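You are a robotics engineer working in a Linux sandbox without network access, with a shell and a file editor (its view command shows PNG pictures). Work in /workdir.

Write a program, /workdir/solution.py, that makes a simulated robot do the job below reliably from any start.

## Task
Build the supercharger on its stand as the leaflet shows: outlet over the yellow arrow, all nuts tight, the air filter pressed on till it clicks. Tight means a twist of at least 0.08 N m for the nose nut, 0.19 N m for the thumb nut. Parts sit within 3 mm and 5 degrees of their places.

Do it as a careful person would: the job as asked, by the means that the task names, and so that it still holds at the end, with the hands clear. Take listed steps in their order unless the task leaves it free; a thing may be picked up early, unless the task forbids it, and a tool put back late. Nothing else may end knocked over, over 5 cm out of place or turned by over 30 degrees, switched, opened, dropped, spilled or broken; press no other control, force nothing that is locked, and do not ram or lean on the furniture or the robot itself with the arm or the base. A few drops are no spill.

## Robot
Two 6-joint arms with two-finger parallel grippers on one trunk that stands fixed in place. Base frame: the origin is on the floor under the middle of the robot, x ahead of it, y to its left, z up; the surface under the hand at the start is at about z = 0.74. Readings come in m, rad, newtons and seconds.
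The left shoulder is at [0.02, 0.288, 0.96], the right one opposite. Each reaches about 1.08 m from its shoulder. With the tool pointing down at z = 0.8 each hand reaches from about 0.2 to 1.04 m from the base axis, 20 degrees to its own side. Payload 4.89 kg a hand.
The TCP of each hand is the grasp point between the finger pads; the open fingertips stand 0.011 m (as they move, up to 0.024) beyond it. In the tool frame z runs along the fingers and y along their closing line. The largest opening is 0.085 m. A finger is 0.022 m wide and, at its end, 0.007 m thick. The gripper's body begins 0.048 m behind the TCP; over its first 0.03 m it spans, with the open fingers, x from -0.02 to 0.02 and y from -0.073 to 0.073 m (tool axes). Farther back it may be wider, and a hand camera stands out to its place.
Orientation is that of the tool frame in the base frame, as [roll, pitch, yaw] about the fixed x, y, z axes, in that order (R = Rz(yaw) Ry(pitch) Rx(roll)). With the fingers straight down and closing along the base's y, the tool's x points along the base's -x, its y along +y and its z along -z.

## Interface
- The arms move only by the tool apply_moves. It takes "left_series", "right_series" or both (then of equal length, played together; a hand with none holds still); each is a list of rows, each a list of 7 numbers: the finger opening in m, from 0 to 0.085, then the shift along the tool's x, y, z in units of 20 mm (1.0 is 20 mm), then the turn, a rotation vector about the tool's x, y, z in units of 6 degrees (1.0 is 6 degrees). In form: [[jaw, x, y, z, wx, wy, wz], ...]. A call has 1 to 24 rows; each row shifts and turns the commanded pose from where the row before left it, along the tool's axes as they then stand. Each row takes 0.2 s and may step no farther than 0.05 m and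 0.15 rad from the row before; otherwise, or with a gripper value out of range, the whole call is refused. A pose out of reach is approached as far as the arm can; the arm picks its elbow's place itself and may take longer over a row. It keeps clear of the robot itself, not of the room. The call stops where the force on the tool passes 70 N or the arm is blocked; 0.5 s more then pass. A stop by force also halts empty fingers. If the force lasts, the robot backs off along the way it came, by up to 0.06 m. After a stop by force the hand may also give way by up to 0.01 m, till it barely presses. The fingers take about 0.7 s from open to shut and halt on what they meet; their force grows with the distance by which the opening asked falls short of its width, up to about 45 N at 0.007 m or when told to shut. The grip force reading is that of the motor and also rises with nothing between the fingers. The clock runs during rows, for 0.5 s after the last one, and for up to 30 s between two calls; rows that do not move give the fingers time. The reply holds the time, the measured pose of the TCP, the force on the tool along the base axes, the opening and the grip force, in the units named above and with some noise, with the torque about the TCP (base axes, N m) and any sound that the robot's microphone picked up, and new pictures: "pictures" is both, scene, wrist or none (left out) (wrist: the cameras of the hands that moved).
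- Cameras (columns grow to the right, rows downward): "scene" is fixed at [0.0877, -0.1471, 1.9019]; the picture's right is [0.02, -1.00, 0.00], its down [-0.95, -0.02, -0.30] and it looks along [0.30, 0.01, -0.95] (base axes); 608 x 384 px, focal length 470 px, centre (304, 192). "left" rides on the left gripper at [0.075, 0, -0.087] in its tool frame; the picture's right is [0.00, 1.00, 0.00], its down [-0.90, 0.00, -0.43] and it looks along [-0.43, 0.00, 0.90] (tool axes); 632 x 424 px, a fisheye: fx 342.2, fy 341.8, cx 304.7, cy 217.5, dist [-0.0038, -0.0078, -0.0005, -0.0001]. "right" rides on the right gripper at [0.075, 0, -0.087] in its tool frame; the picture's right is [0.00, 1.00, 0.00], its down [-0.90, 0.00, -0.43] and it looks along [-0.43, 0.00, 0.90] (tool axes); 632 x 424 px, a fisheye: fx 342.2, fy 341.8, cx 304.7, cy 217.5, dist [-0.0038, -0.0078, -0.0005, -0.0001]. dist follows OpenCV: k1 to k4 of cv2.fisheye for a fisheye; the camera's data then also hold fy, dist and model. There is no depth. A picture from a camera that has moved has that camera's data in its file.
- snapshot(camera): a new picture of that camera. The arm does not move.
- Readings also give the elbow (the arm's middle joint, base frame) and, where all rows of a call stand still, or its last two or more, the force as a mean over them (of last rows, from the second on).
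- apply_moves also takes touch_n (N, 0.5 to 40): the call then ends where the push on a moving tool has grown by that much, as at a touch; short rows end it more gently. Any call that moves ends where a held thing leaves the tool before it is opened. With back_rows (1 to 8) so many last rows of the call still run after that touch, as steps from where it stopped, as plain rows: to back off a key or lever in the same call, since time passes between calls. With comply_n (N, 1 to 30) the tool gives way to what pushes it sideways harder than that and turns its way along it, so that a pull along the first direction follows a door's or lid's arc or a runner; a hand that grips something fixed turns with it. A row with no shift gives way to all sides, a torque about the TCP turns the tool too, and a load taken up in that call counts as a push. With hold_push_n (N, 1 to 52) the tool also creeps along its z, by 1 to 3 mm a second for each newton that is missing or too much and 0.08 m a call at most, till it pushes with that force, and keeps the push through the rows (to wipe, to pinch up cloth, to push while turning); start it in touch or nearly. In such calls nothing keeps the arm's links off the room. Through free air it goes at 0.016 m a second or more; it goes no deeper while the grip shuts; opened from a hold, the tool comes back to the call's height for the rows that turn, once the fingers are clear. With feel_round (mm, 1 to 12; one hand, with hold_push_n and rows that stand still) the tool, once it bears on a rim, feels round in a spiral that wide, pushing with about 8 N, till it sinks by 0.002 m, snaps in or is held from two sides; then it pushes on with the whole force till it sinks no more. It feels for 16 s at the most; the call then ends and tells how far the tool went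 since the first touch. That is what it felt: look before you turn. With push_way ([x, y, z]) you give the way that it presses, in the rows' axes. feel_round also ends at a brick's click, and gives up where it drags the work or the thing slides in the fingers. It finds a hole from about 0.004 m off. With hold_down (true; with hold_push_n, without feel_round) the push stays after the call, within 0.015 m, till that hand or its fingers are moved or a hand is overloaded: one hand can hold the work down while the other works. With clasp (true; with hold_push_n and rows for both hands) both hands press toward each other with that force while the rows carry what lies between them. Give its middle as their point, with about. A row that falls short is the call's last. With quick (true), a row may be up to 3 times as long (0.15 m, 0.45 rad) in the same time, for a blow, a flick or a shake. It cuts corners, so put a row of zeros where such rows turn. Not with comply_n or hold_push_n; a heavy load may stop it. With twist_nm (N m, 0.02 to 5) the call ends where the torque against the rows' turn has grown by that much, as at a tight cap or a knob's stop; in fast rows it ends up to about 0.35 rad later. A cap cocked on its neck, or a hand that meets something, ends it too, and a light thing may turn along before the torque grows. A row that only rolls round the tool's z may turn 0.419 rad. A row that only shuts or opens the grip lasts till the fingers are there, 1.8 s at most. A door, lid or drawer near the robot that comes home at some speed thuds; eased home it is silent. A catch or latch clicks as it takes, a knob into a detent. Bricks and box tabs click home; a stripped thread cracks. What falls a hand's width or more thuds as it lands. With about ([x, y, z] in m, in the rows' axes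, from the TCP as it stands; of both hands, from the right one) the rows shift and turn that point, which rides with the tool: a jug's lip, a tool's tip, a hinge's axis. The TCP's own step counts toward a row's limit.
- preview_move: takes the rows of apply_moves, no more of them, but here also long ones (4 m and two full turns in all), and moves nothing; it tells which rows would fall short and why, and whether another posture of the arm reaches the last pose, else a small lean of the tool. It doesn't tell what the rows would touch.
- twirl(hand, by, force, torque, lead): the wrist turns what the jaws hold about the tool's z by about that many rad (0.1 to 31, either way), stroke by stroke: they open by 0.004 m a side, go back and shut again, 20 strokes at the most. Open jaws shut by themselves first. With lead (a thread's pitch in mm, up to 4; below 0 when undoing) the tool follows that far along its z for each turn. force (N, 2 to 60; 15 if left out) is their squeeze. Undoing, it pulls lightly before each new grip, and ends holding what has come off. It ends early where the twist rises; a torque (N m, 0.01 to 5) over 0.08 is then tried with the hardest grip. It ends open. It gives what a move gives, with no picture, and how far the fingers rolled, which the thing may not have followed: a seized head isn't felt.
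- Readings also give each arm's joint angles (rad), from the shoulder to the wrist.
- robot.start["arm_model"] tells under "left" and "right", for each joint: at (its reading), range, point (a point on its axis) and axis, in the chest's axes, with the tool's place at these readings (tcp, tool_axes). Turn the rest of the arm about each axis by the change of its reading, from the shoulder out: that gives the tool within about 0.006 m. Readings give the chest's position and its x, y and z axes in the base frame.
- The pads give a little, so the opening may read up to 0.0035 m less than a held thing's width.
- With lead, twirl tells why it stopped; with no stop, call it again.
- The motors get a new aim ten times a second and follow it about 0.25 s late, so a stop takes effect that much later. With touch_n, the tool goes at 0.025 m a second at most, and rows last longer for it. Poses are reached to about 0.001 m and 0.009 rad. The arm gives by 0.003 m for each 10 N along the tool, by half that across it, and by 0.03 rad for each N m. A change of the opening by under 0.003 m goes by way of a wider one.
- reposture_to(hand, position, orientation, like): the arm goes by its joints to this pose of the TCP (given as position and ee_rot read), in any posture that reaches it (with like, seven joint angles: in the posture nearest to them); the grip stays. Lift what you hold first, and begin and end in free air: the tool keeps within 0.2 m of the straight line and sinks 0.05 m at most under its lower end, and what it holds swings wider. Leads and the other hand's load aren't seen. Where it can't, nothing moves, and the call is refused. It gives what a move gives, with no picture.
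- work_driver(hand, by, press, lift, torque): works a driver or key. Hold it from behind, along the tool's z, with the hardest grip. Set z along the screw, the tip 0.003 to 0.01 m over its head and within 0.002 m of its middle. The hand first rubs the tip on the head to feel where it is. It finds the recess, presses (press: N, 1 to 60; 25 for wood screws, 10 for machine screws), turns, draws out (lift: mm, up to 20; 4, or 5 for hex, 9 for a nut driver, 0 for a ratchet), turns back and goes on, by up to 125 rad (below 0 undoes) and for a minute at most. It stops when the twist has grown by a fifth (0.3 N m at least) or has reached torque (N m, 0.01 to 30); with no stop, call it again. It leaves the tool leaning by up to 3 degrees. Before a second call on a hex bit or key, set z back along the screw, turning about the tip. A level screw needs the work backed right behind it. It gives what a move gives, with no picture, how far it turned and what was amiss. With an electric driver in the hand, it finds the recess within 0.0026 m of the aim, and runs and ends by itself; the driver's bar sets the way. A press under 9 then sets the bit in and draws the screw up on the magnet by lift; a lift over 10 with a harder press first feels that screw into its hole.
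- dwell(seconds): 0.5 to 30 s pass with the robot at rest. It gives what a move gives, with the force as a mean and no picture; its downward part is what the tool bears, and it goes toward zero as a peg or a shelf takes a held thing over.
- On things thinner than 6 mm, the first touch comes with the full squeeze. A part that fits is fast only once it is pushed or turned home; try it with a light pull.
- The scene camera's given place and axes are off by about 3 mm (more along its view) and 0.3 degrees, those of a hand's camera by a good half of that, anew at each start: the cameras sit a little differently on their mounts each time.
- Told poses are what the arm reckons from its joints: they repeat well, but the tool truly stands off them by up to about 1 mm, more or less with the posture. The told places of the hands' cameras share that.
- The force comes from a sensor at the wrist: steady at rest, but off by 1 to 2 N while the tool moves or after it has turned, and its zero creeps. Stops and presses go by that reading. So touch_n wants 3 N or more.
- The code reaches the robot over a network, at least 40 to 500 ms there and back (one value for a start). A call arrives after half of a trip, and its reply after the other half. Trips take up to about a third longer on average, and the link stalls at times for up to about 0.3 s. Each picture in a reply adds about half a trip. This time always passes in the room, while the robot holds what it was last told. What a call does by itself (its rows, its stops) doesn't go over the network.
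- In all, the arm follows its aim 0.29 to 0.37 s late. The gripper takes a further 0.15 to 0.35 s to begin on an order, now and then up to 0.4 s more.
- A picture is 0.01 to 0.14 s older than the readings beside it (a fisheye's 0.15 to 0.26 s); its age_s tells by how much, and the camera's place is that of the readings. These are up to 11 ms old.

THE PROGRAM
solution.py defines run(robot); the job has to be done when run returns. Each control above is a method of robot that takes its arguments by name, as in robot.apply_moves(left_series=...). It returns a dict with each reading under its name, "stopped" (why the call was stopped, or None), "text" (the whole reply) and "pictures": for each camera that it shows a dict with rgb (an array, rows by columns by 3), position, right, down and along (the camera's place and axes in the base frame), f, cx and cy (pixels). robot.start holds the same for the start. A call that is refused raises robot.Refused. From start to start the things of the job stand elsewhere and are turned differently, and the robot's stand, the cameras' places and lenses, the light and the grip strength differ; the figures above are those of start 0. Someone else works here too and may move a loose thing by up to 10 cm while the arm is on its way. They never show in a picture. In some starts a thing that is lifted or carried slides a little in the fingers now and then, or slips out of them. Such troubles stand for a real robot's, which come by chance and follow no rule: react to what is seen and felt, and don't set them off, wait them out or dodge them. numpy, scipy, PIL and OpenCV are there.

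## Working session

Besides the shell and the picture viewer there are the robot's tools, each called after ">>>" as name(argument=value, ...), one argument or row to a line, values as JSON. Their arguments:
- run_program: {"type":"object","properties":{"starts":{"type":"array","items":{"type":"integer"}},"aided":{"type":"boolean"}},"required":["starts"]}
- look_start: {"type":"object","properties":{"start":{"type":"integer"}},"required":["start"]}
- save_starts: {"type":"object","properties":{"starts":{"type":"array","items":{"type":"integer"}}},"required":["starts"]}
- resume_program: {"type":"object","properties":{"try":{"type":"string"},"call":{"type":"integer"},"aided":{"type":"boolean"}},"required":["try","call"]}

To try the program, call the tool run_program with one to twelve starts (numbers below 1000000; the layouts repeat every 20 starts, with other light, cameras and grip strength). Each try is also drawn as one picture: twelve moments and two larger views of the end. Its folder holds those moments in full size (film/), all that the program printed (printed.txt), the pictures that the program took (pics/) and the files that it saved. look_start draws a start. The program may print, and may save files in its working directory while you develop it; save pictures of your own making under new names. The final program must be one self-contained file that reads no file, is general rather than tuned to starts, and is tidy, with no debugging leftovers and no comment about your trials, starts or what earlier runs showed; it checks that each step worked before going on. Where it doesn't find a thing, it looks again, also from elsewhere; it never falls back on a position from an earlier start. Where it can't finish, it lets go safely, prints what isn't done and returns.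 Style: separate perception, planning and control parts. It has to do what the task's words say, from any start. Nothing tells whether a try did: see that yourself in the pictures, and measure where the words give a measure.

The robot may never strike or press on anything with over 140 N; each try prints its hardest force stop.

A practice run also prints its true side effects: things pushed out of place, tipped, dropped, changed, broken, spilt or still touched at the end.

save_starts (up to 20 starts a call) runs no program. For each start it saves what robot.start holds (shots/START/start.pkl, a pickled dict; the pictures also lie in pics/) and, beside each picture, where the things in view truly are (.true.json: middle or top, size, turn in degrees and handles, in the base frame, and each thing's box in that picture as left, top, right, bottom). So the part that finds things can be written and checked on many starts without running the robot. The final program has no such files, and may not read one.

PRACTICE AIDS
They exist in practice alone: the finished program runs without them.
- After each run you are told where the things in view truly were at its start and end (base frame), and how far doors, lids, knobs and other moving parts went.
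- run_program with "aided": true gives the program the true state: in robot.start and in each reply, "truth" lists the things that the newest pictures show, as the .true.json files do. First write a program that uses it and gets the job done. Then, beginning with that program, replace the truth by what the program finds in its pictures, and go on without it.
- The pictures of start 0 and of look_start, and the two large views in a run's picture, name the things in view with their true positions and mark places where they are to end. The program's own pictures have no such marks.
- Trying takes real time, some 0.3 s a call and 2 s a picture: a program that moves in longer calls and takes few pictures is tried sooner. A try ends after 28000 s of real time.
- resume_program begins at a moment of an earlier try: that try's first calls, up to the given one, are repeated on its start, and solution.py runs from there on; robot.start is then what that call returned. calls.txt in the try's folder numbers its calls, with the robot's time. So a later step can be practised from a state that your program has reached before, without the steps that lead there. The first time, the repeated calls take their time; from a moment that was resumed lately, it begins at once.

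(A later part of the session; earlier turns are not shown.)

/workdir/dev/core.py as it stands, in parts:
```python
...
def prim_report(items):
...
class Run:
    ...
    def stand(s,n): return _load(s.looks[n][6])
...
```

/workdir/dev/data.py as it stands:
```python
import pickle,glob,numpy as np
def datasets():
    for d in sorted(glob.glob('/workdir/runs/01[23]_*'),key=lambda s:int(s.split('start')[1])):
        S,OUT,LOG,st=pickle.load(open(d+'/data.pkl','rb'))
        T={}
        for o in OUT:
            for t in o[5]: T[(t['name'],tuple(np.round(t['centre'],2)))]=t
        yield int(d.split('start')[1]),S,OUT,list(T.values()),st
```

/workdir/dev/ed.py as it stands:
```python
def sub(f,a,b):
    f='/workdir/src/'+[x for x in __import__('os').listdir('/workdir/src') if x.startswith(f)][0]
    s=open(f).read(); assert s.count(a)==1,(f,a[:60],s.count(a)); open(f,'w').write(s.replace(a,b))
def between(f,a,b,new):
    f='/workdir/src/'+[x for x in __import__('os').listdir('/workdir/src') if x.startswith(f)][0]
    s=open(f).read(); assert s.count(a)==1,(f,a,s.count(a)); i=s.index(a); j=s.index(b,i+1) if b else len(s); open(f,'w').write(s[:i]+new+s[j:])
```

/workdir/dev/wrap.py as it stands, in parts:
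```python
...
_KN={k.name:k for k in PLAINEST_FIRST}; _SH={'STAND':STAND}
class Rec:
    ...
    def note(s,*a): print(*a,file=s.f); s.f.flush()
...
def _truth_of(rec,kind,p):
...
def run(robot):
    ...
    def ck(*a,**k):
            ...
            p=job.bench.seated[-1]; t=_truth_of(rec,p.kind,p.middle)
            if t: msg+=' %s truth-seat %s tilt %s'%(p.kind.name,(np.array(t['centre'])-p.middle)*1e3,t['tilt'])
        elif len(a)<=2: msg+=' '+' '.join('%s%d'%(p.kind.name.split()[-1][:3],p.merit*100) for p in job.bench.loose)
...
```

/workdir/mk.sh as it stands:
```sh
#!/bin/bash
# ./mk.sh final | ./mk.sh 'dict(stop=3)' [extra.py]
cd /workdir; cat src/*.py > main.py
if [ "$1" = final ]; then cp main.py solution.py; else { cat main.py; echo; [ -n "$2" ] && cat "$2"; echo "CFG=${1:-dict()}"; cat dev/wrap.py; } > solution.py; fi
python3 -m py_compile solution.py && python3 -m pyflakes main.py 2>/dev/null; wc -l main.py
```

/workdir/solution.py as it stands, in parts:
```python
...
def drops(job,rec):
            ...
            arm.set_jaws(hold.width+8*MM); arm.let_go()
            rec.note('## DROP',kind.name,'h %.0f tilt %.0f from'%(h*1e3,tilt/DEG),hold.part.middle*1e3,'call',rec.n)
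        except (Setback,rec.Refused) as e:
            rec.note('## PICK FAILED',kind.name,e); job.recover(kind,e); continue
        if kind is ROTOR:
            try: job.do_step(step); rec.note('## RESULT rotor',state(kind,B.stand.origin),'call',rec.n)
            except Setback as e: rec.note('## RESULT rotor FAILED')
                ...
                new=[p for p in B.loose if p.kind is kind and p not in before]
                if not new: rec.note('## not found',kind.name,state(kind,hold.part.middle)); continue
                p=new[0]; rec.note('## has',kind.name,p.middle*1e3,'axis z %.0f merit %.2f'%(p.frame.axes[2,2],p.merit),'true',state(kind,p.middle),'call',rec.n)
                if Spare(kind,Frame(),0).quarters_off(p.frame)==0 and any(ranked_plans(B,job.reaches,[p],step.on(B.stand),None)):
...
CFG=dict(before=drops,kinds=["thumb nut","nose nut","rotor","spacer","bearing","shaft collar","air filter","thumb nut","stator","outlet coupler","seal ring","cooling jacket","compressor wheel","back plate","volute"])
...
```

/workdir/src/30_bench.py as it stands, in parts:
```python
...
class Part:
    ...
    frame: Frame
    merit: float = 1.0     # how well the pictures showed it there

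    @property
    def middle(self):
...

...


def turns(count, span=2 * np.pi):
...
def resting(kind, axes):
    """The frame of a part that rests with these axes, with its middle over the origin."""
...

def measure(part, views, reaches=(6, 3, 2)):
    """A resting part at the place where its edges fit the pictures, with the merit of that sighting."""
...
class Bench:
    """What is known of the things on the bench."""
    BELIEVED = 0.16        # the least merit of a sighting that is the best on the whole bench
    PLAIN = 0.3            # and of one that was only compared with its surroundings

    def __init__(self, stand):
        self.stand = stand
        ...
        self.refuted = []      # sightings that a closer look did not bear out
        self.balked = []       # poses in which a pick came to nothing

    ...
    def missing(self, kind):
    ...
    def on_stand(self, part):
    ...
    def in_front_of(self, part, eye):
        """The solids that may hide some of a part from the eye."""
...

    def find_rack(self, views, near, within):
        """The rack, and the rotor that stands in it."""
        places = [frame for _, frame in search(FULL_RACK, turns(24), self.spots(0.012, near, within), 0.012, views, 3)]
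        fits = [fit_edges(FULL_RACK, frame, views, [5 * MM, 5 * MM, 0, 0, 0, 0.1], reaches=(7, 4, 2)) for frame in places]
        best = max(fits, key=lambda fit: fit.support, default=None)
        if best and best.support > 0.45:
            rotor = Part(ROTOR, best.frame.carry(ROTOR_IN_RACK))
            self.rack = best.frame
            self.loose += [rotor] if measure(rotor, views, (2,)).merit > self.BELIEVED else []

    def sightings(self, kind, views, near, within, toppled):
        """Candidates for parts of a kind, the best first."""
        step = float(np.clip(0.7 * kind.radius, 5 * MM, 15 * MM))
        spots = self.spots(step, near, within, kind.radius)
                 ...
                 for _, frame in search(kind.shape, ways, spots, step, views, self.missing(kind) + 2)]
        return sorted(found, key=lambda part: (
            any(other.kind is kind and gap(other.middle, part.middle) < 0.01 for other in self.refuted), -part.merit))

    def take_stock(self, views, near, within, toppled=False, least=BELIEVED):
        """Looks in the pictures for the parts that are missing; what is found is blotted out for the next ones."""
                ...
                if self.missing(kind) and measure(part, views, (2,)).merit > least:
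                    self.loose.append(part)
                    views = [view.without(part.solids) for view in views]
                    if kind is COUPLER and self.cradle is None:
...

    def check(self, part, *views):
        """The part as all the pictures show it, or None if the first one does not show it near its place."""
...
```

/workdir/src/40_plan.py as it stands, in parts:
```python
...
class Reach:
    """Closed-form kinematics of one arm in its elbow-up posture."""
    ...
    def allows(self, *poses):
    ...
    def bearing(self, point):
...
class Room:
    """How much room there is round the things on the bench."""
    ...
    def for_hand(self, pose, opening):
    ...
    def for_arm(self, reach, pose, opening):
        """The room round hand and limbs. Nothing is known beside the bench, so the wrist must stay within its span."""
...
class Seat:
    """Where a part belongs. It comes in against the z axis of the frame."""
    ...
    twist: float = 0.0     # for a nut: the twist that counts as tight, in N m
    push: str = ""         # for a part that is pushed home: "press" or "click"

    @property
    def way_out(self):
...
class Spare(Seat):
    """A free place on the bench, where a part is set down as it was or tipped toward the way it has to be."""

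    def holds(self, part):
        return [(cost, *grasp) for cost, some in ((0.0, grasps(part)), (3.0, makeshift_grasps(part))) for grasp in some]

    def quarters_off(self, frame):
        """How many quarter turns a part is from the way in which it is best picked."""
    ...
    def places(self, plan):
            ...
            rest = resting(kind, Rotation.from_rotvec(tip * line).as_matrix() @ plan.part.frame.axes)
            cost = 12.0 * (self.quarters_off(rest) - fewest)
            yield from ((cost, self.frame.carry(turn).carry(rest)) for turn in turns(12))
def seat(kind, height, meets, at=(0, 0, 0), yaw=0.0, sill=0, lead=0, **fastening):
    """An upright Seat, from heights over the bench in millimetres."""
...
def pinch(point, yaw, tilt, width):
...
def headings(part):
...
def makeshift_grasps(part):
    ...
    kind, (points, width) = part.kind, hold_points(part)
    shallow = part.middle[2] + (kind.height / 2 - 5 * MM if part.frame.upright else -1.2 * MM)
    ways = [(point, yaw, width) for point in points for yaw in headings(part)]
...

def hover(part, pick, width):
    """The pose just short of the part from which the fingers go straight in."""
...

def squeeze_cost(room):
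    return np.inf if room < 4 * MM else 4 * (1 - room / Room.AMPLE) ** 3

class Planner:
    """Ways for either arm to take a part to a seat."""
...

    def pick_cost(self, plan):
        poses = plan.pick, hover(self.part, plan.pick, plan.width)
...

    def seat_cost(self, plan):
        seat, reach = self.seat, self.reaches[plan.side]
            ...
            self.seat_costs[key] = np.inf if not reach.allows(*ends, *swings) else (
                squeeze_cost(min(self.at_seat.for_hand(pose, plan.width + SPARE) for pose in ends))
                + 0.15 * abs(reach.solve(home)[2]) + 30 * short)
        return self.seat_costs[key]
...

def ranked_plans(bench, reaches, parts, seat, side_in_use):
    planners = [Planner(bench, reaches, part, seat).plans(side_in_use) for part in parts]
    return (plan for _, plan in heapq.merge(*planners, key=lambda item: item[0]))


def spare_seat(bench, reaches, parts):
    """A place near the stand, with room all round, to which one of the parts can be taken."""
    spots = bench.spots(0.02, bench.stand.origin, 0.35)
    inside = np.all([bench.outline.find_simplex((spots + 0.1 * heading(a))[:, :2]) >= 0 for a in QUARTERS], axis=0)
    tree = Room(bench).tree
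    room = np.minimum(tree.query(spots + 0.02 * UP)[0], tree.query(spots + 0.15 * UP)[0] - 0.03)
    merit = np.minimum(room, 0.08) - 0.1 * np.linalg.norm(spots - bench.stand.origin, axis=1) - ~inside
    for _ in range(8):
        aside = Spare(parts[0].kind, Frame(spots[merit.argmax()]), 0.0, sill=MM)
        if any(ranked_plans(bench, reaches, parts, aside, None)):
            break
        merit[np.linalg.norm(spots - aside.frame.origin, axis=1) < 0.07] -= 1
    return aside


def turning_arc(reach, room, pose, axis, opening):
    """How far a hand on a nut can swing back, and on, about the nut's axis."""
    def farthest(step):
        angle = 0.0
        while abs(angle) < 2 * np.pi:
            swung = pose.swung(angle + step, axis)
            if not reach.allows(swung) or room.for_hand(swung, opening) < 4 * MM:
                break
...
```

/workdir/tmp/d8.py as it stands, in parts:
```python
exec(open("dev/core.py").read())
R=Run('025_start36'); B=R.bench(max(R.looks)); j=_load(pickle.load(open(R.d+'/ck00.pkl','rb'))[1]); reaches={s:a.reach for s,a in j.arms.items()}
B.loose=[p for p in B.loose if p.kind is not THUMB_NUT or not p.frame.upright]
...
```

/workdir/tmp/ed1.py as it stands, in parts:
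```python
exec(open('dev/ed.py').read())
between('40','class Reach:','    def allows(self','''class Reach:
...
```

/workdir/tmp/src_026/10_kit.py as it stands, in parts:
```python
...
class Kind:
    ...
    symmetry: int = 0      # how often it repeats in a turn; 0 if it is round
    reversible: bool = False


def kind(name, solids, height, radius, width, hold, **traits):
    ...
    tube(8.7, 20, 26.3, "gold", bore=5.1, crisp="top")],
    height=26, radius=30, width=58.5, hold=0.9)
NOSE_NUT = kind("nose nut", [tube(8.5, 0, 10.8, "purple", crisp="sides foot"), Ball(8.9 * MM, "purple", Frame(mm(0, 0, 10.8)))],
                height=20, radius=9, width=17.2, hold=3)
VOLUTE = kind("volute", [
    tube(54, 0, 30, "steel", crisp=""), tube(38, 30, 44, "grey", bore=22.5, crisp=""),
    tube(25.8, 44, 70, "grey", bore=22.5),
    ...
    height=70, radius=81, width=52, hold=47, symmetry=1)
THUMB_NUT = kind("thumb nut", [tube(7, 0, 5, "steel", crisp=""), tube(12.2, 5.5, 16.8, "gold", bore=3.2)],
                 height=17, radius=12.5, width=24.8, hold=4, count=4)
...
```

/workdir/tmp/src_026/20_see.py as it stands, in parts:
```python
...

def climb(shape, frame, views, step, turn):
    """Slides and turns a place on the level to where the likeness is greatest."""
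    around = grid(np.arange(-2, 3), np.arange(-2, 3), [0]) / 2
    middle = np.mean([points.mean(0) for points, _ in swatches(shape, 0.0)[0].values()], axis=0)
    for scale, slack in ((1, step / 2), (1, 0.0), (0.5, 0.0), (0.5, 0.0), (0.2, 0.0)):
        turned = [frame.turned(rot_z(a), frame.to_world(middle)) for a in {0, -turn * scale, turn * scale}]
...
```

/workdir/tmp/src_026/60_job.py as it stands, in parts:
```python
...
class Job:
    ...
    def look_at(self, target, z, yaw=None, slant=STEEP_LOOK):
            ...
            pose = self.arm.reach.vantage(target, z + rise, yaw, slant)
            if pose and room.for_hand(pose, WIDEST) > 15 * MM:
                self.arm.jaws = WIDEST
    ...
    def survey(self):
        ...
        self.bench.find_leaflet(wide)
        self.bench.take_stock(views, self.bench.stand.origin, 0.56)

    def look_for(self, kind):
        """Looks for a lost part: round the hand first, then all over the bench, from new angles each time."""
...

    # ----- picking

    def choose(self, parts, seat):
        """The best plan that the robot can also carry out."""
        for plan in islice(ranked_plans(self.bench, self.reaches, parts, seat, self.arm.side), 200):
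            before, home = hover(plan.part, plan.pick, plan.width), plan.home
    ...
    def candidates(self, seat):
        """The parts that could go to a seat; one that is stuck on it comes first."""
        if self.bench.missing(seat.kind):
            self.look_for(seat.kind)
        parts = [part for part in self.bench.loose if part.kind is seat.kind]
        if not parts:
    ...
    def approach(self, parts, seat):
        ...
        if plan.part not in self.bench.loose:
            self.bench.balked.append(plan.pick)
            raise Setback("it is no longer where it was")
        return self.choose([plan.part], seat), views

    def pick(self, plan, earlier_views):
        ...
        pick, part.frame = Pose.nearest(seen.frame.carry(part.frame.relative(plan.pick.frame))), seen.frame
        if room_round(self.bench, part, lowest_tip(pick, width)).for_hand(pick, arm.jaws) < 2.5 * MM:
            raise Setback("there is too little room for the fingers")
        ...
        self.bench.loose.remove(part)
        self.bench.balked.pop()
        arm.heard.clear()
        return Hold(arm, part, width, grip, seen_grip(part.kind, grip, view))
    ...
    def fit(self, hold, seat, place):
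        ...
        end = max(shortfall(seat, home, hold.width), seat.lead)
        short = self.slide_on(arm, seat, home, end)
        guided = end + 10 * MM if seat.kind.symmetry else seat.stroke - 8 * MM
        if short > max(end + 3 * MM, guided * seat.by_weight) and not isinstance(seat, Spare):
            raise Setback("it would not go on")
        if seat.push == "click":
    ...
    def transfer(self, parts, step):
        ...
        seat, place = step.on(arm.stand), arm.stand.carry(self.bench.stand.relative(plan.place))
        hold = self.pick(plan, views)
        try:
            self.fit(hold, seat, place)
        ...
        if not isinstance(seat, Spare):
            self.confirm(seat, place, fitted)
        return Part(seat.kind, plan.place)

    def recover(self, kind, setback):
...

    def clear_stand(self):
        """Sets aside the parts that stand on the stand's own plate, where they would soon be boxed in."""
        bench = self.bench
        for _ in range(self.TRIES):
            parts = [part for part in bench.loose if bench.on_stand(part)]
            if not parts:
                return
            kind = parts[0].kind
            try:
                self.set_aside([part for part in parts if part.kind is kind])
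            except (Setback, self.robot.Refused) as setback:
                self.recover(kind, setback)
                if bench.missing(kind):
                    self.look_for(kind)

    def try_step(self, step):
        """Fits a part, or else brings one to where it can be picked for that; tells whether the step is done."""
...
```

```bash
cd /workdir; cat > tmp/ed2.py <<'E'
exec(open('dev/ed.py').read())
# kit
sub('10','''    reversible: bool = False
''','''    reversible: bool = False
    tapers: bool = False   # it offers no hold higher up
''')
sub('10','height=26, radius=30, width=58.5, hold=0.9)','height=26, radius=30, width=58.5, hold=0.9, tapers=True)')
between('10','NOSE_NUT = kind(','VOLUTE = kind','''NOSE_NUT = kind("nose nut", [
    tube(8.5, 0, 10.8, "purple", crisp="sides foot"), Ball(8.9 * MM, "purple", Frame(mm(0, 0, 10.8)))],
    height=20, radius=9, width=17.2, hold=3, tapers=True)
''')
sub('10','[tube(7, 0, 5, "steel", crisp=""), tube(12.2','[tube(5.8, 0, 5.5, "gold", crisp="sides foot"), tube(12.2')
# plan
sub('40','''    push: str = ""         # for a part that is pushed home: "press" or "click"
''','''    push: str = ""         # for a part that is pushed home: "press" or "click"
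    LEEWAY = 4 * MM        # the least room that a plan leaves round the hand
''')
sub('40','''tipped toward the way it has to be."""
''','''tipped toward the way it has to be."""
    LEEWAY = 2.5 * MM
    UNTIPPED = 12.0        # the cost of leaving a part as it lies
''')
sub('40','cost = 12.0 * (self','cost = self.UNTIPPED * (self')
between('40','    shallow = part.middle[2]','def hover(','''    depth = part.middle[2] + (kind.height / 2 - 5 * MM if part.frame.upright else -1.2 * MM) - points[0][2]
    rises = {0.0, float(np.clip(depth, 0, 9 * MM)) * (not (kind.tapers and part.frame.upright))}
    ways = [(point, yaw, width) for point in points for yaw in headings(part)]
    if not part.frame.upright and kind.height + SPARE < WIDEST:
        ways += [(at_height(part.middle, points[0][2]), yaw + 90 * DEG, kind.height) for yaw in headings(part)]
    return [(pinch(point + rise * UP + aside * heading(yaw), yaw, tilt * DEG, width), width)
            for point, yaw, width in ways for rise in rises for aside in mm(-7, 0, 7)
            for tilt in ((0, -16, 16) if part.frame.upright else (0, -16, 16, -34, 34))]


''')
between('40','def squeeze_cost','class Planner','')
between('40','    def pick_cost(self, plan):','    def seat_cost','''    def crowding_cost(self, plan, room, poses):
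        """The cost of having little room in these poses, and of trying again where the first one came to nothing."""
        least = min(room.for_arm(self.reaches[plan.side], pose, plan.width + SPARE) for pose in poses)
        balks = sum(poses[0].frame.distance_to(pose.frame) < 0.025 for pose in self.balked)
        return np.inf if least < self.seat.LEEWAY else 4 * (1 - least / Room.AMPLE) ** 3 + 2 * balks

    def pick_cost(self, plan):
        poses = plan.pick, hover(self.part, plan.pick, plan.width)
        if not self.reaches[plan.side].allows(*poses, plan.pick.shifted(0.1 * UP)):
            return np.inf
        return self.crowding_cost(plan, self.at_pick(round(lowest_tip(plan.pick, plan.width), 4)), poses)

''')
sub('40','''                squeeze_cost(min(self.at_seat.for_hand(pose, plan.width + SPARE) for pose in ends))
                + 0.15''','''                self.crowding_cost(plan, self.at_seat, ends) + 0.15''')
between('40','def ranked_plans','def turning_arc','''def ranked_plans(bench, reaches, parts, seat, side_in_use):
    planners = [Planner(bench, reaches, part, seat).plans(side_in_use) for part in parts]
    return heapq.merge(*planners, key=lambda item: item[0])


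def spare_seat(bench, reaches, parts):
    """The place near the stand, with room all round, to which one of the parts is best taken."""
    spots = bench.spots(0.02, bench.stand.origin, 0.35)
    inside = np.all([bench.outline.find_simplex((spots + 0.1 * heading(a))[:, :2]) >= 0 for a in QUARTERS], axis=0)
    tree = Room(bench, parts[0] if len(parts) == 1 else None).tree
    room = np.minimum(tree.query(spots + 0.02 * UP)[0], tree.query(spots + 0.15 * UP)[0] - 0.06)
    merit = np.minimum(room, 0.08) - 0.1 * np.linalg.norm(spots - bench.stand.origin, axis=1) - ~inside
    tried = []
    for rank in range(8):
        aside = Spare(parts[0].kind, Frame(spots[merit.argmax()]), 0.0, sill=MM)
        cost, _ = next(ranked_plans(bench, reaches, parts, aside, None), (np.inf, None))
        tried.append((cost + 0.5 * rank, aside))
        if cost < Spare.UNTIPPED:
            break
        merit[np.linalg.norm(spots - aside.frame.origin, axis=1) < 0.09] -= 1
    return min(tried, key=lambda item: item[0])[1]


''')
sub('40','room.for_hand(swung, opening) < 4 * MM','room.for_arm(reach, swung, opening) < Seat.LEEWAY')
# bench
sub('30','''    merit: float = 1.0     # how well the pictures showed it there
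''','''    merit: float = 1.0     # how well the pictures showed it there
    sure: bool = True      # false after a fall or a mishap, till it has had a close look
''')
sub('30','''    PLAIN = 0.3            # and of one that was only compared with its surroundings
''','''    PLAIN = 0.3            # and of one that was only compared with its surroundings
    RANGE = 0.56           # how far from the stand parts are looked for
''')
sub('30','''# poses in which a pick came to nothing''','''# poses in which a move came to nothing''')
between('30','    def find_rack(self','    def sightings','''    def find_rack(self, views, near, within):
        """The rack, and the rotor that stands in it. A known rack is only given up for one with a plain rotor."""
        spots = self.spots(0.012, near, within) * [1, 1, 0] + self.top * UP
        places = [frame for _, frame in search(FULL_RACK, turns(24), spots, 0.012, views, 3)]
        fits = [fit_edges(FULL_RACK, frame, views, [5 * MM, 5 * MM, 0, 0, 0, 0.1], reaches=(7, 4, 2)) for frame in places]
        best = max(fits, key=lambda fit: fit.support, default=None)
        if best and best.support > 0.45:
            rotor = Part(ROTOR, best.frame.carry(ROTOR_IN_RACK))
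            filled = measure(rotor, views, (2,)).merit > (self.PLAIN if self.rack else self.BELIEVED)
            self.rack = best.frame if filled or not self.rack else self.rack
            self.loose += [rotor] * bool(filled)

''')
sub('30','''                    self.loose.append(part)
                    views = [view.without(part.solids)''','''                    self.loose.append(replace(part, sure=not toppled))
                    views = [view.without(part.solids)''')
sub('30','''    def check(self, part, *views):''','''    def reconsider(self, part, views):
        """Settles from close pictures where and how a part rests, or forgets it if they do not show it."""
        others = [solid for other in self.loose if other is not part for solid in other.solids]
        views = [view.without(others).behind(self.in_front_of(part, view.eye)) for view in views]
        self.loose.remove(part)
        found = [measure(part, views)] + self.sightings(part.kind, views, part.middle, 0.03, True) if views else [part]
        best = max(found, key=lambda seen: seen.merit)
        (self.loose if best.merit > self.BELIEVED else self.refuted).append(replace(best, sure=True))

    def check(self, part, *views):''')
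# job
sub('60','room.for_hand(pose, WIDEST) > 15 * MM','room.for_arm(self.arm.reach, pose, WIDEST) > 15 * MM')
sub('60','self.bench.take_stock(views, self.bench.stand.origin, 0.56)','self.bench.take_stock(views, self.bench.stand.origin, Bench.RANGE)')
between('60','    def look_for(self, kind):','    # ----- picking','''    def look_round(self, target, z, yaw=0.0):
        """Pictures of a target from two sides."""
        return [view for turn in (-1, 1)
                for view in self.look_at(target, z, self.arm.reach.bearing(target) + yaw + turn, SLANT_LOOK)]

    def look_for(self, kind):
        """Looks for a lost part: round the hand first, then all over the bench, from new angles each time."""
        bench, yaw = self.bench, next(self.lookout_yaws)
        near = at_height(self.arm.frame.origin, bench.top)
        views = self.look_round(near, bench.top + 0.24, yaw)
        bench.take_stock(views, near, 0.2, toppled=True, least=bench.PLAIN)
        self.inspect(kind)
        if bench.missing(kind):
            for side in sorted(self.arms, key=lambda side: side != self.arm.side):
                self.use(side)
                views += self.look_over_half(yaw) + self.look_at(bench.stand.origin, self.LOOKOUT_Z, yaw, SLANT_LOOK)
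            bench.take_stock(views, bench.stand.origin, bench.RANGE, toppled=True)
            self.inspect(kind)

    def inspect(self, kind):
        """Has a close look at each part of a kind that may not rest as it is thought to."""
        for part in [part for part in self.bench.loose if part.kind is kind and not part.sure]:
            self.use(min(self.arms, key=lambda side: gap(part.middle, self.reaches[side].base) - 0.3 * (side == self.arm.side)))
            self.bench.reconsider(part, self.look_round(part.middle, part.middle[2] + 0.12, next(self.lookout_yaws) / 2))

    def keep_track(self, kind):
        """Makes sure of where all the parts of a kind are."""
        self.inspect(kind)
        if self.bench.missing(kind):
            self.look_for(kind)

''')
sub('60','for plan in islice(ranked_plans','for _, plan in islice(ranked_plans')
sub('60','''        if self.bench.missing(seat.kind):
            self.look_for(seat.kind)
        parts = [part for part in self.bench.loose if part.kind is seat.kind]''','''        self.keep_track(seat.kind)
        parts = [part for part in self.bench.loose if part.kind is seat.kind]''')
sub('60','''            self.bench.balked.append(plan.pick)
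            raise Setback("it is no longer where it was")
        return self.choose''','''            self.bench.balked.append(plan.pick)
            raise Setback("it is no longer where it was")
        return self.choose''')
sub('60','''        self.bench.balked.append(plan.pick)
        arm.jaws = arm.spread''','''        part.sure = False
        arm.jaws = arm.spread''')
sub('60','''.for_hand(pick, arm.jaws) < 2.5 * MM:''','''.for_hand(pick, arm.jaws) < 1.5 * MM:''')
sub('60','''        self.bench.balked.pop()
''','')
sub('60','''        hold = self.pick(plan, views)
        try:''','''        self.bench.balked += [plan.pick, plan.home]
        hold = self.pick(plan, views)
        try:''')
sub('60','''            self.confirm(seat, place, fitted)
        return Part(seat.kind, plan.place)''','''            self.confirm(seat, place, fitted)
        del self.bench.balked[-2:]
        return Part(seat.kind, plan.place, sure=not isinstance(seat, Spare))''')
sub('60','''        short = self.slide_on(arm, seat, home, end)
        guided = end + 10 * MM if seat.kind.symmetry else seat.stroke - 8 * MM
        if short > max(end + 3 * MM, guided * seat.by_weight) and not isinstance(seat, Spare):
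''','''        if isinstance(seat, Spare):
            arm.feel(home.shifted((end - MM) * UP), 5)
            return
        short = self.slide_on(arm, seat, home, end)
        guided = end + 10 * MM if seat.kind.symmetry else seat.stroke - 8 * MM
        if short > max(end + 3 * MM, guided * seat.by_weight):
''')
between('60','    def clear_stand(self):','    def try_step','''    def clear_stand(self):
        """Sets aside the parts that stand on the stand's own plate, where they would soon be boxed in."""
        bench = self.bench
        for _ in range(self.TRIES):
            kind = next((part.kind for part in bench.loose if bench.on_stand(part)), None)
            if not kind:
                return
            try:
                self.keep_track(kind)
                parts = [part for part in bench.loose if part.kind is kind and bench.on_stand(part)]
                if parts:
                    self.set_aside(parts)
            except (Setback, self.robot.Refused) as setback:
                self.recover(kind, setback)

''')
E
python3 tmp/ed2.py; python3 - <<'E'
exec(open("dev/core.py").read())
R=Run('026_start4'); items=[]
for n in (65,69,90,94,111,115,136,140):
    v=R.view(n); t=[t for t in R.calls[n][4]['truth'] if t['name']=='thumb nut'][0]
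    c=np.array(t['centre']); res=[]
    for flip in (0,np.pi):
        f=resting(THUMB_NUT,rot_z(t['yaw']*DEG+np.pi/2+flip)@LYING).shifted(at_height(c,.74))
        best=max((measure(Part(THUMB_NUT,f.shifted(f.axes[:,2]*d)),[v]) for d in mm(-5,0,5)),key=lambda p:p.merit); res.append(best)
    print(n,[('%.2f'%p.merit,((p.middle-c)*1e3).round(1)) for p in res]); items.append((THUMB_NUT.shape,min(res,key=lambda p:gap(p.middle,c)).frame,v))
prim_report(items)
E
```

```text
65 [('0.52', array([ 0.1,  4.5, -0.5])), ('0.69', array([ 0.2, -1. , -0.5]))]
69 [('0.70', array([ 0.7,  5.6, -0.5])), ('0.89', array([ 0.6,  0.3, -0.5]))]
90 [('0.47', array([-4.1, -0.1, -0.5])), ('0.73', array([ 1.2,  0. , -0.5]))]
94 [('0.63', array([-4.5, -0.3, -0.5])), ('0.81', array([ 1.2, -0.1, -0.5]))]
111 [('0.77', array([ 1.3,  0.6, -0.5])), ('0.51', array([-4. , -0.1, -0.5]))]
115 [('0.88', array([ 1.6,  0.4, -0.5])), ('0.70', array([-3.9, -0. , -0.5]))]
136 [('0.71', array([1.2, 0.9, 0.5])), ('0.49', array([-3.3, -2. ,  0.5]))]
140 [('0.74', array([1. , 1. , 0.5])), ('0.60', array([-3.5, -1.8,  0.5]))]
   r5.8 z0.0 rim n 91 found 1.00 dr,dz [0.48 0.06] mad 0.38
   r12.2 z5.5 rim n 180 found 0.99 dr,dz [-0.09  0.01] mad 0.24
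   r12.2 z16.8 rim n 301 found 0.98 dr,dz [0.16 0.14] mad 0.35
   r3.2 z16.8 rim n 140 found 0.91 dr,dz [-0.02 -0.21] mad 0.60
   r12.2 z11.2 side n 80 found 1.00 dr,dz [0.08 0.  ] mad 0.21
```

```bash
cd /workdir; cat > tmp/ed3.py <<'E'
exec(open('dev/ed.py').read())
sub('10','tube(5.8, 0, 5.5, "gold"','tube(6.2, 0, 5.5, "gold"')
sub('20','''def climb(shape''','''def painted_middle(shape):
    return np.mean([points.mean(0) for points, _ in swatches(shape, 0.0)[0].values()], axis=0)


def climb(shape''')
sub('20','''    middle = np.mean([points.mean(0) for points, _ in swatches(shape, 0.0)[0].values()], axis=0)
    for scale''','''    middle = painted_middle(shape)
    for scale''')
sub('30','''        return sorted(found, key=lambda part: (
''','''        found += [measure(end_for_end(part), views) for part in found if not (part.frame.upright or kind.reversible)]
        return sorted(found, key=lambda part: (
''')
sub('30','''def measure(part, views''','''def end_for_end(part):
    """The other way round in which a lying part would show much the same colours."""
    return Part(part.kind, part.frame.turned(rot_z(np.pi), part.frame.to_world(painted_middle(part.kind.shape))))


def measure(part, views''')
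E
python3 tmp/ed3.py
cat > dev/drops.py <<'E'

def drops(job,rec):
    job.survey(); B=job.bench; rng=np.random.default_rng(int(abs(B.stand.origin[0])*1e7)%99991)
    def state(kind,near):
        t=_truth_of(rec,kind,near); return t and '%s tilt %s'%(np.array(t['centre'])*1e3,t['tilt'])
    for kind in CFG['kinds']:
        kind=_KN[kind]; step=[s for s in LEAFLET_STEPS if s.kind is kind][0]
        try:
            parts=[p for p in B.loose if p.kind is kind]
            if not parts: continue
            plan,views=job.approach([parts[rng.integers(len(parts))]],step.on(B.stand)); hold=job.pick(plan,views); arm=job.arm
            h=rng.uniform(.05,.15); tilt=rng.uniform(20,35)*DEG; before=[p.middle for p in B.loose if p.kind is kind]
            arm.move(arm.pose.shifted(h*UP)); arm.move(replace(arm.pose,tilt=tilt if arm.reach.allows(replace(arm.pose,tilt=tilt)) else 0.))
            arm.set_jaws(hold.width+8*MM); arm.let_go()
            rec.note('## DROP',kind.name,'h %.0f tilt %.0f from'%(h*1e3,tilt/DEG),hold.part.middle*1e3,'call',rec.n)
        except (Setback,rec.Refused) as e:
            rec.note('## PICK FAILED',kind.name,e); job.recover(kind,e); job.keep_track(kind); continue
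        done=False
        for i in range(6):
            try:
                job.keep_track(kind)
                new=[p for p in B.loose if p.kind is kind and all(gap(p.middle,q)>.008 for q in before)]
                if not new: rec.note('## not found',kind.name,state(kind,hold.part.middle)); continue
                p=new[0]; rec.note('## has',kind.name,p.middle*1e3,'axis z %.0f merit %.2f'%(p.frame.axes[2,2],p.merit),'true',state(kind,p.middle),'call',rec.n)
                if Spare(kind,Frame(),0).quarters_off(p.frame)==0 and any(ranked_plans(B,job.reaches,[p],step.on(B.stand),None)):
                    done=True; break
                job.set_aside([p])
            except (Setback,rec.Refused) as e: job.recover(kind,e)
        rec.note('## RESULT',kind.name,'ok' if done else 'FAILED',state(kind,p.middle) if done else '','call',rec.n); pickle.dump((rec.log,rec.looks),open('log.pkl','wb'))
    if CFG.get('perch'): perch(job,rec,rng)

def perch(job,rec,rng):
    B=job.bench; step=LEAFLET_STEPS[0]
    plan,views=job.approach([p for p in B.loose if p.kind is ROTOR],step.on(B.stand)); arm=job.arm
    seat,place=step.on(arm.stand),arm.stand.carry(B.stand.relative(plan.place)); hold=job.pick(plan,views); home=job.carry(hold,seat,place)
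    def st():
        arm.look(); t=_truth_of(rec,ROTOR,place.origin); c=(np.array(t['centre'])-place.origin-UP*.072)*1e3; return c,t['tilt']
    for k in range(CFG['perch']):
        arm.feel(home.shifted(.004*UP),6)
        z=(arm.frame.origin-home.p)[2]*1e3; off=[0,4,7][k%3]*MM*heading(rng.uniform(0,6.28))
        if z>5.5: arm.move(arm.pose.shifted(off),stride=2*MM)
        z2=(arm.frame.origin-home.p)[2]*1e3; arm.let_go(); c,t=st(); out='## PERCH z %.1f %.1f off %.0f released %s tilt %s'%(z,z2,np.linalg.norm(off)*1e3,c,t)
        y0=arm.reach.bearing(place.origin)
        for i,yaw in enumerate((y0,y0+90*DEG,y0-45*DEG,y0+45*DEG)):
            if c[2]<3: break
            g=pinch(place.origin+(ROTOR.hold+.008)*UP,yaw,0.,.01); arm.jaws=.034; arm.go(g.shifted(.03*UP)); arm.go(g)
            arm.set_jaws(.0125 if k%2 else .007); c,t=st(); out+=' | %s %s'%('loose' if k%2 else 'shut',c); arm.set_jaws(.034); c,t=st(); out+=' open %s %s'%(c,t)
        rec.note(out)
        if c[2]>3: break
        home=pinch(place.origin+ROTOR.hold*UP,y0,0.,.01); arm.jaws=arm.spread=.022; arm.go(home.shifted(.04*UP)); arm.go(home)
        if not arm.shut_on(.01): break
        arm.move(arm.pose.shifted(.012*UP),stride=4*MM); home=home.shifted(.8*MM*heading(rng.uniform(0,6.28))); arm.move(home.shifted(.012*UP))
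E
./mk.sh 'dict(before=drops,kinds=["thumb nut","spacer","nose nut","thumb nut","shaft collar","spacer","thumb nut"],perch=9)' dev/drops.py; sed -i 's/pl=next(ranked_plans(B,reaches,\[p\],step.on(B.stand),.right.),None)/pl=next(ranked_plans(B,reaches,[p],step.on(B.stand),"right"),(0,None))[1]/; s/pl=next(ranked_plans(B,reaches,\[p\],s,.right.),None)/pl=next(ranked_plans(B,reaches,[p],s,"right"),(0,None))[1]/' tmp/d8.py; time python3 tmp/d8.py
```

```text
1998 main.py
nut at plateTraceback (most recent call last):
  File "/workdir/tmp/d8.py", line 11, in <module>
    p=[p for p in B.loose if p.kind is THUMB_NUT][0]; print('nut at plate'); show(p,LEAFLET_STEPS[17]); B.loose.remove(p)
                                                                             ~~~~^^^^^^^^^^^^^^^^^^^^^
  File "/workdir/tmp/d8.py", line 8, in show
    s=spare_seat(B,reaches,[p]); pl=next(ranked_plans(B,reaches,[p],s,"right"),(0,None))[1]
  File "/workdir/src/40_plan.py", line 375, in spare_seat
    cost, _ = next(ranked_plans(bench, reaches, parts, aside, None), (np.inf, None))
              ~~~~^^^^^^^^^^^^^^^^^^^^^^^^^^^^^^^^^^^^^^^^^^^^^^^^^^^^^^^^^^^^^^^^^^
    value = next()
  File "/workdir/src/40_plan.py", line 342, in plans
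    cost += self.pick_cost(plan)
            ~~~~~~~~~~~~~~^^^^^^
  File "/workdir/src/40_plan.py", line 311, in pick_cost
    if not self.reaches[plan.side].allows(*poses, plan.pick.shifted(0.1 * UP)):
           ~~~~~~~~~~~~~~~~~~~~~~~~~~~~~~^^^^^^^^^^^^^^^^^^^^^^^^^^^^^^^^^^^^^
  File "/workdir/src/40_plan.py", line 49, in allows
    if not self.NEAREST_WRIST < stretch < self.upper_arm + self.forearm - 8 * MM or abs(roll) > self.ROLL_LIMIT:
                                          ^^^^^^^^^^^^^^
AttributeError: 'Reach' object has no attribute 'upper_arm'

real	0m1.047s
user	0m1.147s
sys	0m0.068s
```

```bash
cd /workdir; cat >> dev/core.py <<'E'
def reaches_of(R):
    s0=pickle.load(open(R.d+'/start.pkl','rb')); return {s:Reach(s0['arm_model'][s],np.array(s0['chest position'])) for s in ('right','left')}
E
sed -i 's/reaches={s:a.reach for s,a in j.arms.items()}/reaches=reaches_of(R)/' tmp/d8.py; time python3 tmp/d8.py
```

```text
nut at plate
   aside [ 0.58 -0.29  0.74] w 25 tilt 34>34 tip 11.3 short 0.0 axis [-1.    0.06  0.  ] 29.4s
   aside [ 0.58 -0.29  0.74] w 25 tilt 39>-51 tip 2.5 short 6.2 axis [-0. -0.  1.] 2.4s
   direct tilt 0>-0 0.3s
thumb nut -1.0
   aside [ 0.58 -0.29  0.74] w 25 tilt 45>-45 tip 4.0 short 1.9 axis [-0.54 -0.84  0.  ] 13.3s
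   aside [ 0.58 -0.29  0.74] w 25 tilt 39>-51 tip 2.5 short 6.2 axis [-0. -0.  1.] 2.4s
   direct tilt 0>-0 0.2s
air filter -1.0
   aside [ 0.58 -0.29  0.74] w 60 tilt -45>45 tip 32.0 short 0.0 axis [ 1.   -0.05 -0.  ] 10.7s
   aside [ 0.58 -0.29  0.74] w 53 tilt 0>-0 tip 20.0 short 0.0 axis [ 1.   -0.05 -0.  ] 61.6s
   aside [ 0.58 -0.29  0.74] w 53 tilt 0>-0 tip 20.0 short 0.0 axis [ 1.   -0.05 -0.  ] 50.2s
   aside [ 0.58 -0.29  0.74] w 53 tilt 0>-0 tip 20.0 short 0.0 axis [ 1.   -0.05 -0.  ] 56.7s
air filter 0.0
   direct tilt -39>51 0.2s
nose nut 0.0
   aside [ 0.4  -0.29  0.74] w 17 tilt 39>-51 tip 1.5 short 4.7 axis [-0.  0.  1.] 2.5s
   direct tilt 0>-0 0.2s
outlet coupler 1.0
   direct tilt 45>-45 2.6s
rotor 0.0
   direct tilt -51>39 0.8s
stator 0.0
   aside [ 0.4  -0.29  0.74] w 48 tilt -39>51 tip 14.0 short 0.0 axis [ 0. -0.  1.] 4.6s
   direct tilt 0>0 0.7s
cooling jacket 0.0
   aside [ 0.4  -0.29  0.74] w 58 tilt -39>51 tip 19.0 short 0.0 axis [ 0. -0.  1.] 4.3s
   direct tilt 0>0 0.2s
bearing 0.0
   aside [ 0.4  -0.29  0.74] w 26 tilt 39>-51 tip 3.0 short 5.7 axis [ 0. -0. -1.] 3.5s
   direct tilt 0>-0 0.2s
seal ring 0.0
   aside [ 0.4  -0.29  0.74] w 58 tilt 39>-51 tip 19.0 short 6.7 axis [ 0. -0. -1.] 2.3s
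   direct tilt 0>-0 0.2s
shaft collar 0.0
   aside [ 0.4  -0.29  0.74] w 16 tilt 39>-51 tip 1.5 short 8.7 axis [ 0. -0. -1.] 5.2s
   direct tilt 0>-0 0.3s
real	4m15.629s
user	4m15.653s
sys	0m0.096s
```

```bash
cd /workdir; cat > tmp/ed4.py <<'E'
exec(open('dev/ed.py').read())
between('40','    def places(self, plan):\n        kind, line','def seat(kind','''    def places(self, plan):
        """A part that has to stay on its side is best left with its top toward the robot."""
        kind, line = self.kind, plan.pick.frame.axes[:, 1]
        fewest = max(self.quarters_off(plan.part.frame) - 1, 0)
        for tip in [0] if kind.symmetry or kind is WHEEL else [0, -90 * DEG, 90 * DEG]:
            rest = resting(kind, Rotation.from_rotvec(tip * line).as_matrix() @ plan.part.frame.axes)
            for place in (self.frame.carry(turn).carry(rest) for turn in turns(12)):
                yield self.UNTIPPED * (self.quarters_off(rest) - fewest) + (1 + place.axes[0, 2]) * (not rest.upright), place


''')
E
python3 tmp/ed4.py; sed -i 's/for i,axes in .*:$/for i,axes in ((17,HEADFIRST),(19,HEADFIRST)):/' tmp/d8.py; time python3 tmp/d8.py;  ./mk.sh 'dict(before=drops,kinds=["thumb nut","spacer","nose nut","thumb nut","shaft collar","spacer","thumb nut"],perch=9)' dev/drops.py
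```

```text
nut at plate
   aside [ 0.58 -0.29  0.74] w 25 tilt 34>34 tip 11.3 short 0.0 axis [-1.    0.06  0.  ] 43.7s
   aside [ 0.58 -0.29  0.74] w 25 tilt 39>-51 tip 2.5 short 6.2 axis [-0. -0.  1.] 2.2s
   direct tilt 0>-0 0.2s
thumb nut -1.0
   aside [ 0.58 -0.29  0.74] w 25 tilt 45>-45 tip 4.0 short 1.9 axis [-0.54 -0.84  0.  ] 18.0s
   aside [ 0.58 -0.29  0.74] w 25 tilt 39>-51 tip 2.5 short 6.2 axis [-0. -0.  1.] 2.5s
   direct tilt 0>-0 0.2s
air filter -1.0
   aside [ 0.58 -0.29  0.74] w 60 tilt 45>-45 tip 32.0 short 0.0 axis [-0.67  0.74 -0.  ] 13.0s
   aside [ 0.58 -0.29  0.74] w 53 tilt 0>0 tip 20.0 short 0.0 axis [-0.98 -0.21 -0.  ] 66.8s
   direct tilt 39>-51 0.1s
1999 main.py
real	2m27.394s
user	2m27.343s
sys	0m0.098s
```

>>> run_program(
  starts=[4,7,12,18],
  aided=true,
)

```text
start 4: the program ran to its end; ended at 1262 s after 684 calls; force stops 0; side effects: sc rotor is still touched; picture: runs/027_start4/film.png
truly, at the start (base frame, m): rotor middle [0.675, 0.115, 0.822], turned -90.0 degrees; stator middle [0.525, 0.074, 0.765], turned -42.0 degrees; cooling jacket middle [0.407, 0.134, 0.769], turned -169.0 degrees; long spacer middle [0.792, 0.157, 0.767], turned -52.0 degrees; long spacer middle [0.786, 0.234, 0.767], turned -179.0 degrees; long spacer middle [0.776, 0.311, 0.767], turned -141.0 degrees; long spacer middle [0.651, 0.323, 0.767], turned 109.0 degrees; back plate middle [0.501, 0.284, 0.749], turned -106.0 degrees; sealed bearing middle [0.358, 0.274, 0.746], turned 114.0 degrees; seal ring middle [0.371, 0.028, 0.748], turned -92.0 degrees; shaft collar middle [0.843, 0.174, 0.745], turned 76.0 degrees; compressor wheel middle [0.405, -0.085, 0.753], turned -34.0 degrees; volute middle [0.632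, -0.389, 0.775], turned -155.0 degrees; outlet coupler middle [0.44, -0.21, 0.763], turned 90.0 degrees; nose nut middle [0.48, -0.312, 0.75], turned 126.0 degrees; thumb nut middle [0.428, -0.305, 0.748], turned -116.0 degrees
truly, at the end (base frame, m): rotor middle [0.591, -0.05, 0.827], turned -88.0 degrees; stator middle [0.525, 0.074, 0.765], turned -42.0 degrees; cooling jacket middle [0.407, 0.134, 0.769], turned -169.0 degrees; long spacer middle [0.792, 0.157, 0.767], turned -52.0 degrees; long spacer middle [0.74, -0.141, 0.746], turned -74.0 degrees; long spacer middle [0.776, 0.311, 0.767], turned -141.0 degrees; long spacer middle [0.72, -0.221, 0.767], turned -162.0 degrees; back plate middle [0.501, 0.284, 0.749], turned -106.0 degrees; sealed bearing middle [0.358, 0.274, 0.746], turned 114.0 degrees; seal ring middle [0.371, 0.028, 0.748], turned -92.0 degrees; shaft collar middle [0.927, 0.244, 0.745], turned 82.0 degrees; compressor wheel middle [0.405, -0.085, 0.753], turned -34.0 degrees; volute middle [0.632, -0.389, 0.775], turned -155.0 degrees; outlet coupler middle [0.44, -0.21, 0.763], turned 90.0 degrees; nose nut middle [0.584, -0.305, 0.75], turned 142.0 degrees; thumb nut middle [0.428, -0.305, 0.748], turned -116.0 degrees
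127 spacer: the left hand did not get through
132 spacer: the left hand did not get through
137 spacer: the left hand did not get through
142 spacer: the left hand did not get through
147 spacer: the left hand did not get through
489 spacer: the fingers did not get hold of it

start 7: the program ran to its end; ended at 2225 s after 954 calls; force stops 0; side effects: sc rotor is still touched; picture: runs/027_start7/film.png
truly, at the start (base frame, m): rotor middle [0.675, 0.115, 0.822], turned -90.0 degrees; stator middle [0.571, 0.097, 0.765], turned -88.0 degrees; cooling jacket middle [0.475, 0.087, 0.769], turned -77.0 degrees; long spacer middle [0.766, 0.347, 0.767], turned 63.0 degrees; long spacer middle [0.721, -0.043, 0.767], turned 119.0 degrees; long spacer middle [0.741, -0.002, 0.767], turned 62.0 degrees; long spacer middle [0.696, 0.224, 0.775], turned 87.0 degrees; back plate middle [0.54, 0.283, 0.749], turned -55.0 degrees; sealed bearing middle [0.376, 0.318, 0.746], turned 34.0 degrees; seal ring middle [0.411, -0.004, 0.748], turned 158.0 degrees; shaft collar middle [0.725, 0.133, 0.745], turned 104.0 degrees; compressor wheel middle [0.44, -0.098, 0.753], turned -11.0 degrees; volute middle [0.642, -0.376, 0.775], turned -12.0 degrees; outlet coupler middle [0.44, -0.21, 0.763], turned 90.0 degrees; nose nut middle [0.725, -0.182, 0.75], turned -62.0 degrees; thumb nut middle [0.491, -0.413, 0.748], turned -6.0 degrees
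truly, at the end (base frame, m): rotor middle [0.59, -0.05, 0.826], turned -88.0 degrees; stator middle [0.571, 0.097, 0.765], turned -88.0 degrees; cooling jacket middle [0.475, 0.087, 0.769], turned -77.0 degrees; long spacer middle [0.521, -0.2, 0.767], turned 117.0 degrees; long spacer middle [0.741, -0.3, 0.767], turned -33.0 degrees; long spacer middle [0.741, -0.002, 0.767], turned 62.0 degrees; long spacer middle [0.696, 0.224, 0.775], turned 87.0 degrees; back plate middle [0.54, 0.283, 0.749], turned -55.0 degrees; sealed bearing middle [0.376, 0.318, 0.746], turned 34.0 degrees; seal ring middle [0.411, -0.004, 0.748], turned 158.0 degrees; shaft collar middle [0.737, -0.127, 0.748], turned 42.0 degrees; compressor wheel middle [0.44, -0.098, 0.753], turned -11.0 degrees; volute middle [0.642, -0.376, 0.775], turned -12.0 degrees; outlet coupler middle [0.44, -0.21, 0.763], turned 90.0 degrees; nose nut middle [0.756, -0.176, 0.75], turned -60.0 degrees; thumb nut middle [0.5, 0.18, 0.748], turned -68.0 degrees
200 spacer: it is no longer where it was
224 spacer: it slipped in the fingers

start 12: the program ran to its end; ended at 1269 s after 608 calls; force stops 0; side effects: sc rotor is still touched; picture: runs/027_start12/film.png
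truly, at the start (base frame, m): rotor middle [0.725, 0.215, 0.822], turned -90.0 degrees; stator middle [0.716, 0.471, 0.765], turned 77.0 degrees; cooling jacket middle [0.561, 0.191, 0.769], turned -90.0 degrees; long spacer middle [0.871, 0.292, 0.767], turned -60.0 degrees; long spacer middle [0.701, 0.125, 0.777], turned 171.0 degrees; long spacer middle [0.502, 0.257, 0.767], turned -73.0 degrees; long spacer middle [0.585, 0.263, 0.767], turned -101.0 degrees; back plate middle [0.534, 0.438, 0.749], turned -22.0 degrees; sealed bearing middle [0.451, 0.25, 0.746], turned -2.0 degrees; seal ring middle [0.769, 0.086, 0.748], turned -90.0 degrees; shaft collar middle [0.491, 0.108, 0.745], turned -119.0 degrees; compressor wheel middle [0.434, -0.219, 0.753], turned 56.0 degrees; volute middle [0.653, -0.283, 0.775], turned -97.0 degrees; outlet coupler middle [0.49, -0.11, 0.763], turned 90.0 degrees; nose nut middle [0.642, 0.206, 0.75], turned 153.0 degrees; thumb nut middle [0.525, -0.303, 0.748], turned 26.0 degrees
truly, at the end (base frame, m): rotor middle [0.639, 0.05, 0.826], turned -94.0 degrees; stator middle [0.716, 0.471, 0.765], turned 77.0 degrees; cooling jacket middle [0.561, 0.191, 0.769], turned -90.0 degrees; long spacer middle [0.871, 0.292, 0.767], turned -60.0 degrees; long spacer middle [0.701, 0.125, 0.777], turned 171.0 degrees; long spacer middle [0.691, -0.141, 0.767], turned 80.0 degrees; long spacer middle [0.77, -0.2, 0.767], turned -79.0 degrees; back plate middle [0.534, 0.438, 0.749], turned -22.0 degrees; sealed bearing middle [0.451, 0.25, 0.746], turned -2.0 degrees; seal ring middle [0.769, 0.086, 0.748], turned -90.0 degrees; shaft collar middle [0.53, 0.099, 0.745], turned -125.0 degrees; compressor wheel middle [0.434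, -0.219, 0.753], turned 56.0 degrees; volute middle [0.653, -0.283, 0.775], turned -97.0 degrees; outlet coupler middle [0.49, -0.11, 0.763], turned 90.0 degrees; nose nut middle [0.57, 0.3, 0.75], turned 93.0 degrees; thumb nut middle [0.63, 0.339, 0.748], turned -146.0 degrees
382 spacer: the left hand did not get through

start 18: the program ran to its end; ended at 685 s after 437 calls; force stops 0; side effects: sc rotor is still touched; picture: runs/027_start18/film.png
truly, at the start (base frame, m): rotor middle [0.625, 0.265, 0.822], turned -90.0 degrees; stator middle [0.486, 0.299, 0.765], turned -90.0 degrees; cooling jacket middle [0.693, 0.52, 0.769], turned -47.0 degrees; long spacer middle [0.552, 0.36, 0.767], turned -116.0 degrees; long spacer middle [0.72, 0.131, 0.767], turned -96.0 degrees; long spacer middle [0.572, 0.226, 0.746], turned 151.0 degrees; long spacer middle [0.619, 0.158, 0.777], turned 15.0 degrees; back plate middle [0.368, 0.5, 0.749], turned -113.0 degrees; sealed bearing middle [0.408, 0.327, 0.746], turned -57.0 degrees; seal ring middle [0.345, 0.258, 0.748], turned 101.0 degrees; shaft collar middle [0.703, 0.391, 0.745], turned -121.0 degrees; compressor wheel middle [0.369, 0.042, 0.753], turned -26.0 degrees; volute middle [0.596, -0.278, 0.775], turned -66.0 degrees; outlet coupler middle [0.39, -0.06, 0.763], turned 90.0 degrees; nose nut middle [0.682, -0.101, 0.75], turned 50.0 degrees; thumb nut middle [0.385, -0.199, 0.748], turned -147.0 degrees
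truly, at the end (base frame, m): rotor middle [0.541, 0.1, 0.826], turned -91.0 degrees; stator middle [0.486, 0.299, 0.765], turned -90.0 degrees; cooling jacket middle [0.693, 0.52, 0.769], turned -47.0 degrees; long spacer middle [0.552, 0.36, 0.767], turned -116.0 degrees; long spacer middle [0.722, 0.095, 0.746], turned -176.0 degrees; long spacer middle [0.572, 0.226, 0.746], turned 151.0 degrees; long spacer middle [0.619, 0.158, 0.777], turned 15.0 degrees; back plate middle [0.368, 0.5, 0.749], turned -113.0 degrees; sealed bearing middle [0.408, 0.327, 0.746], turned -57.0 degrees; seal ring middle [0.345, 0.258, 0.748], turned 101.0 degrees; shaft collar middle [0.796, 0.41, 0.745], turned -115.0 degrees; compressor wheel middle [0.369, 0.042, 0.753], turned -26.0 degrees; volute middle [0.596, -0.278, 0.775], turned -66.0 degrees; outlet coupler middle [0.39, -0.06, 0.763], turned 90.0 degrees; nose nut middle [0.775, -0.082, 0.75], turned 61.0 degrees; thumb nut middle [0.385, -0.199, 0.748], turned -147.0 degrees
138 spacer: it slipped in the fingers
196 thumb nut: it slipped in the fingers
241 spacer: there is no way to take it to its place
```

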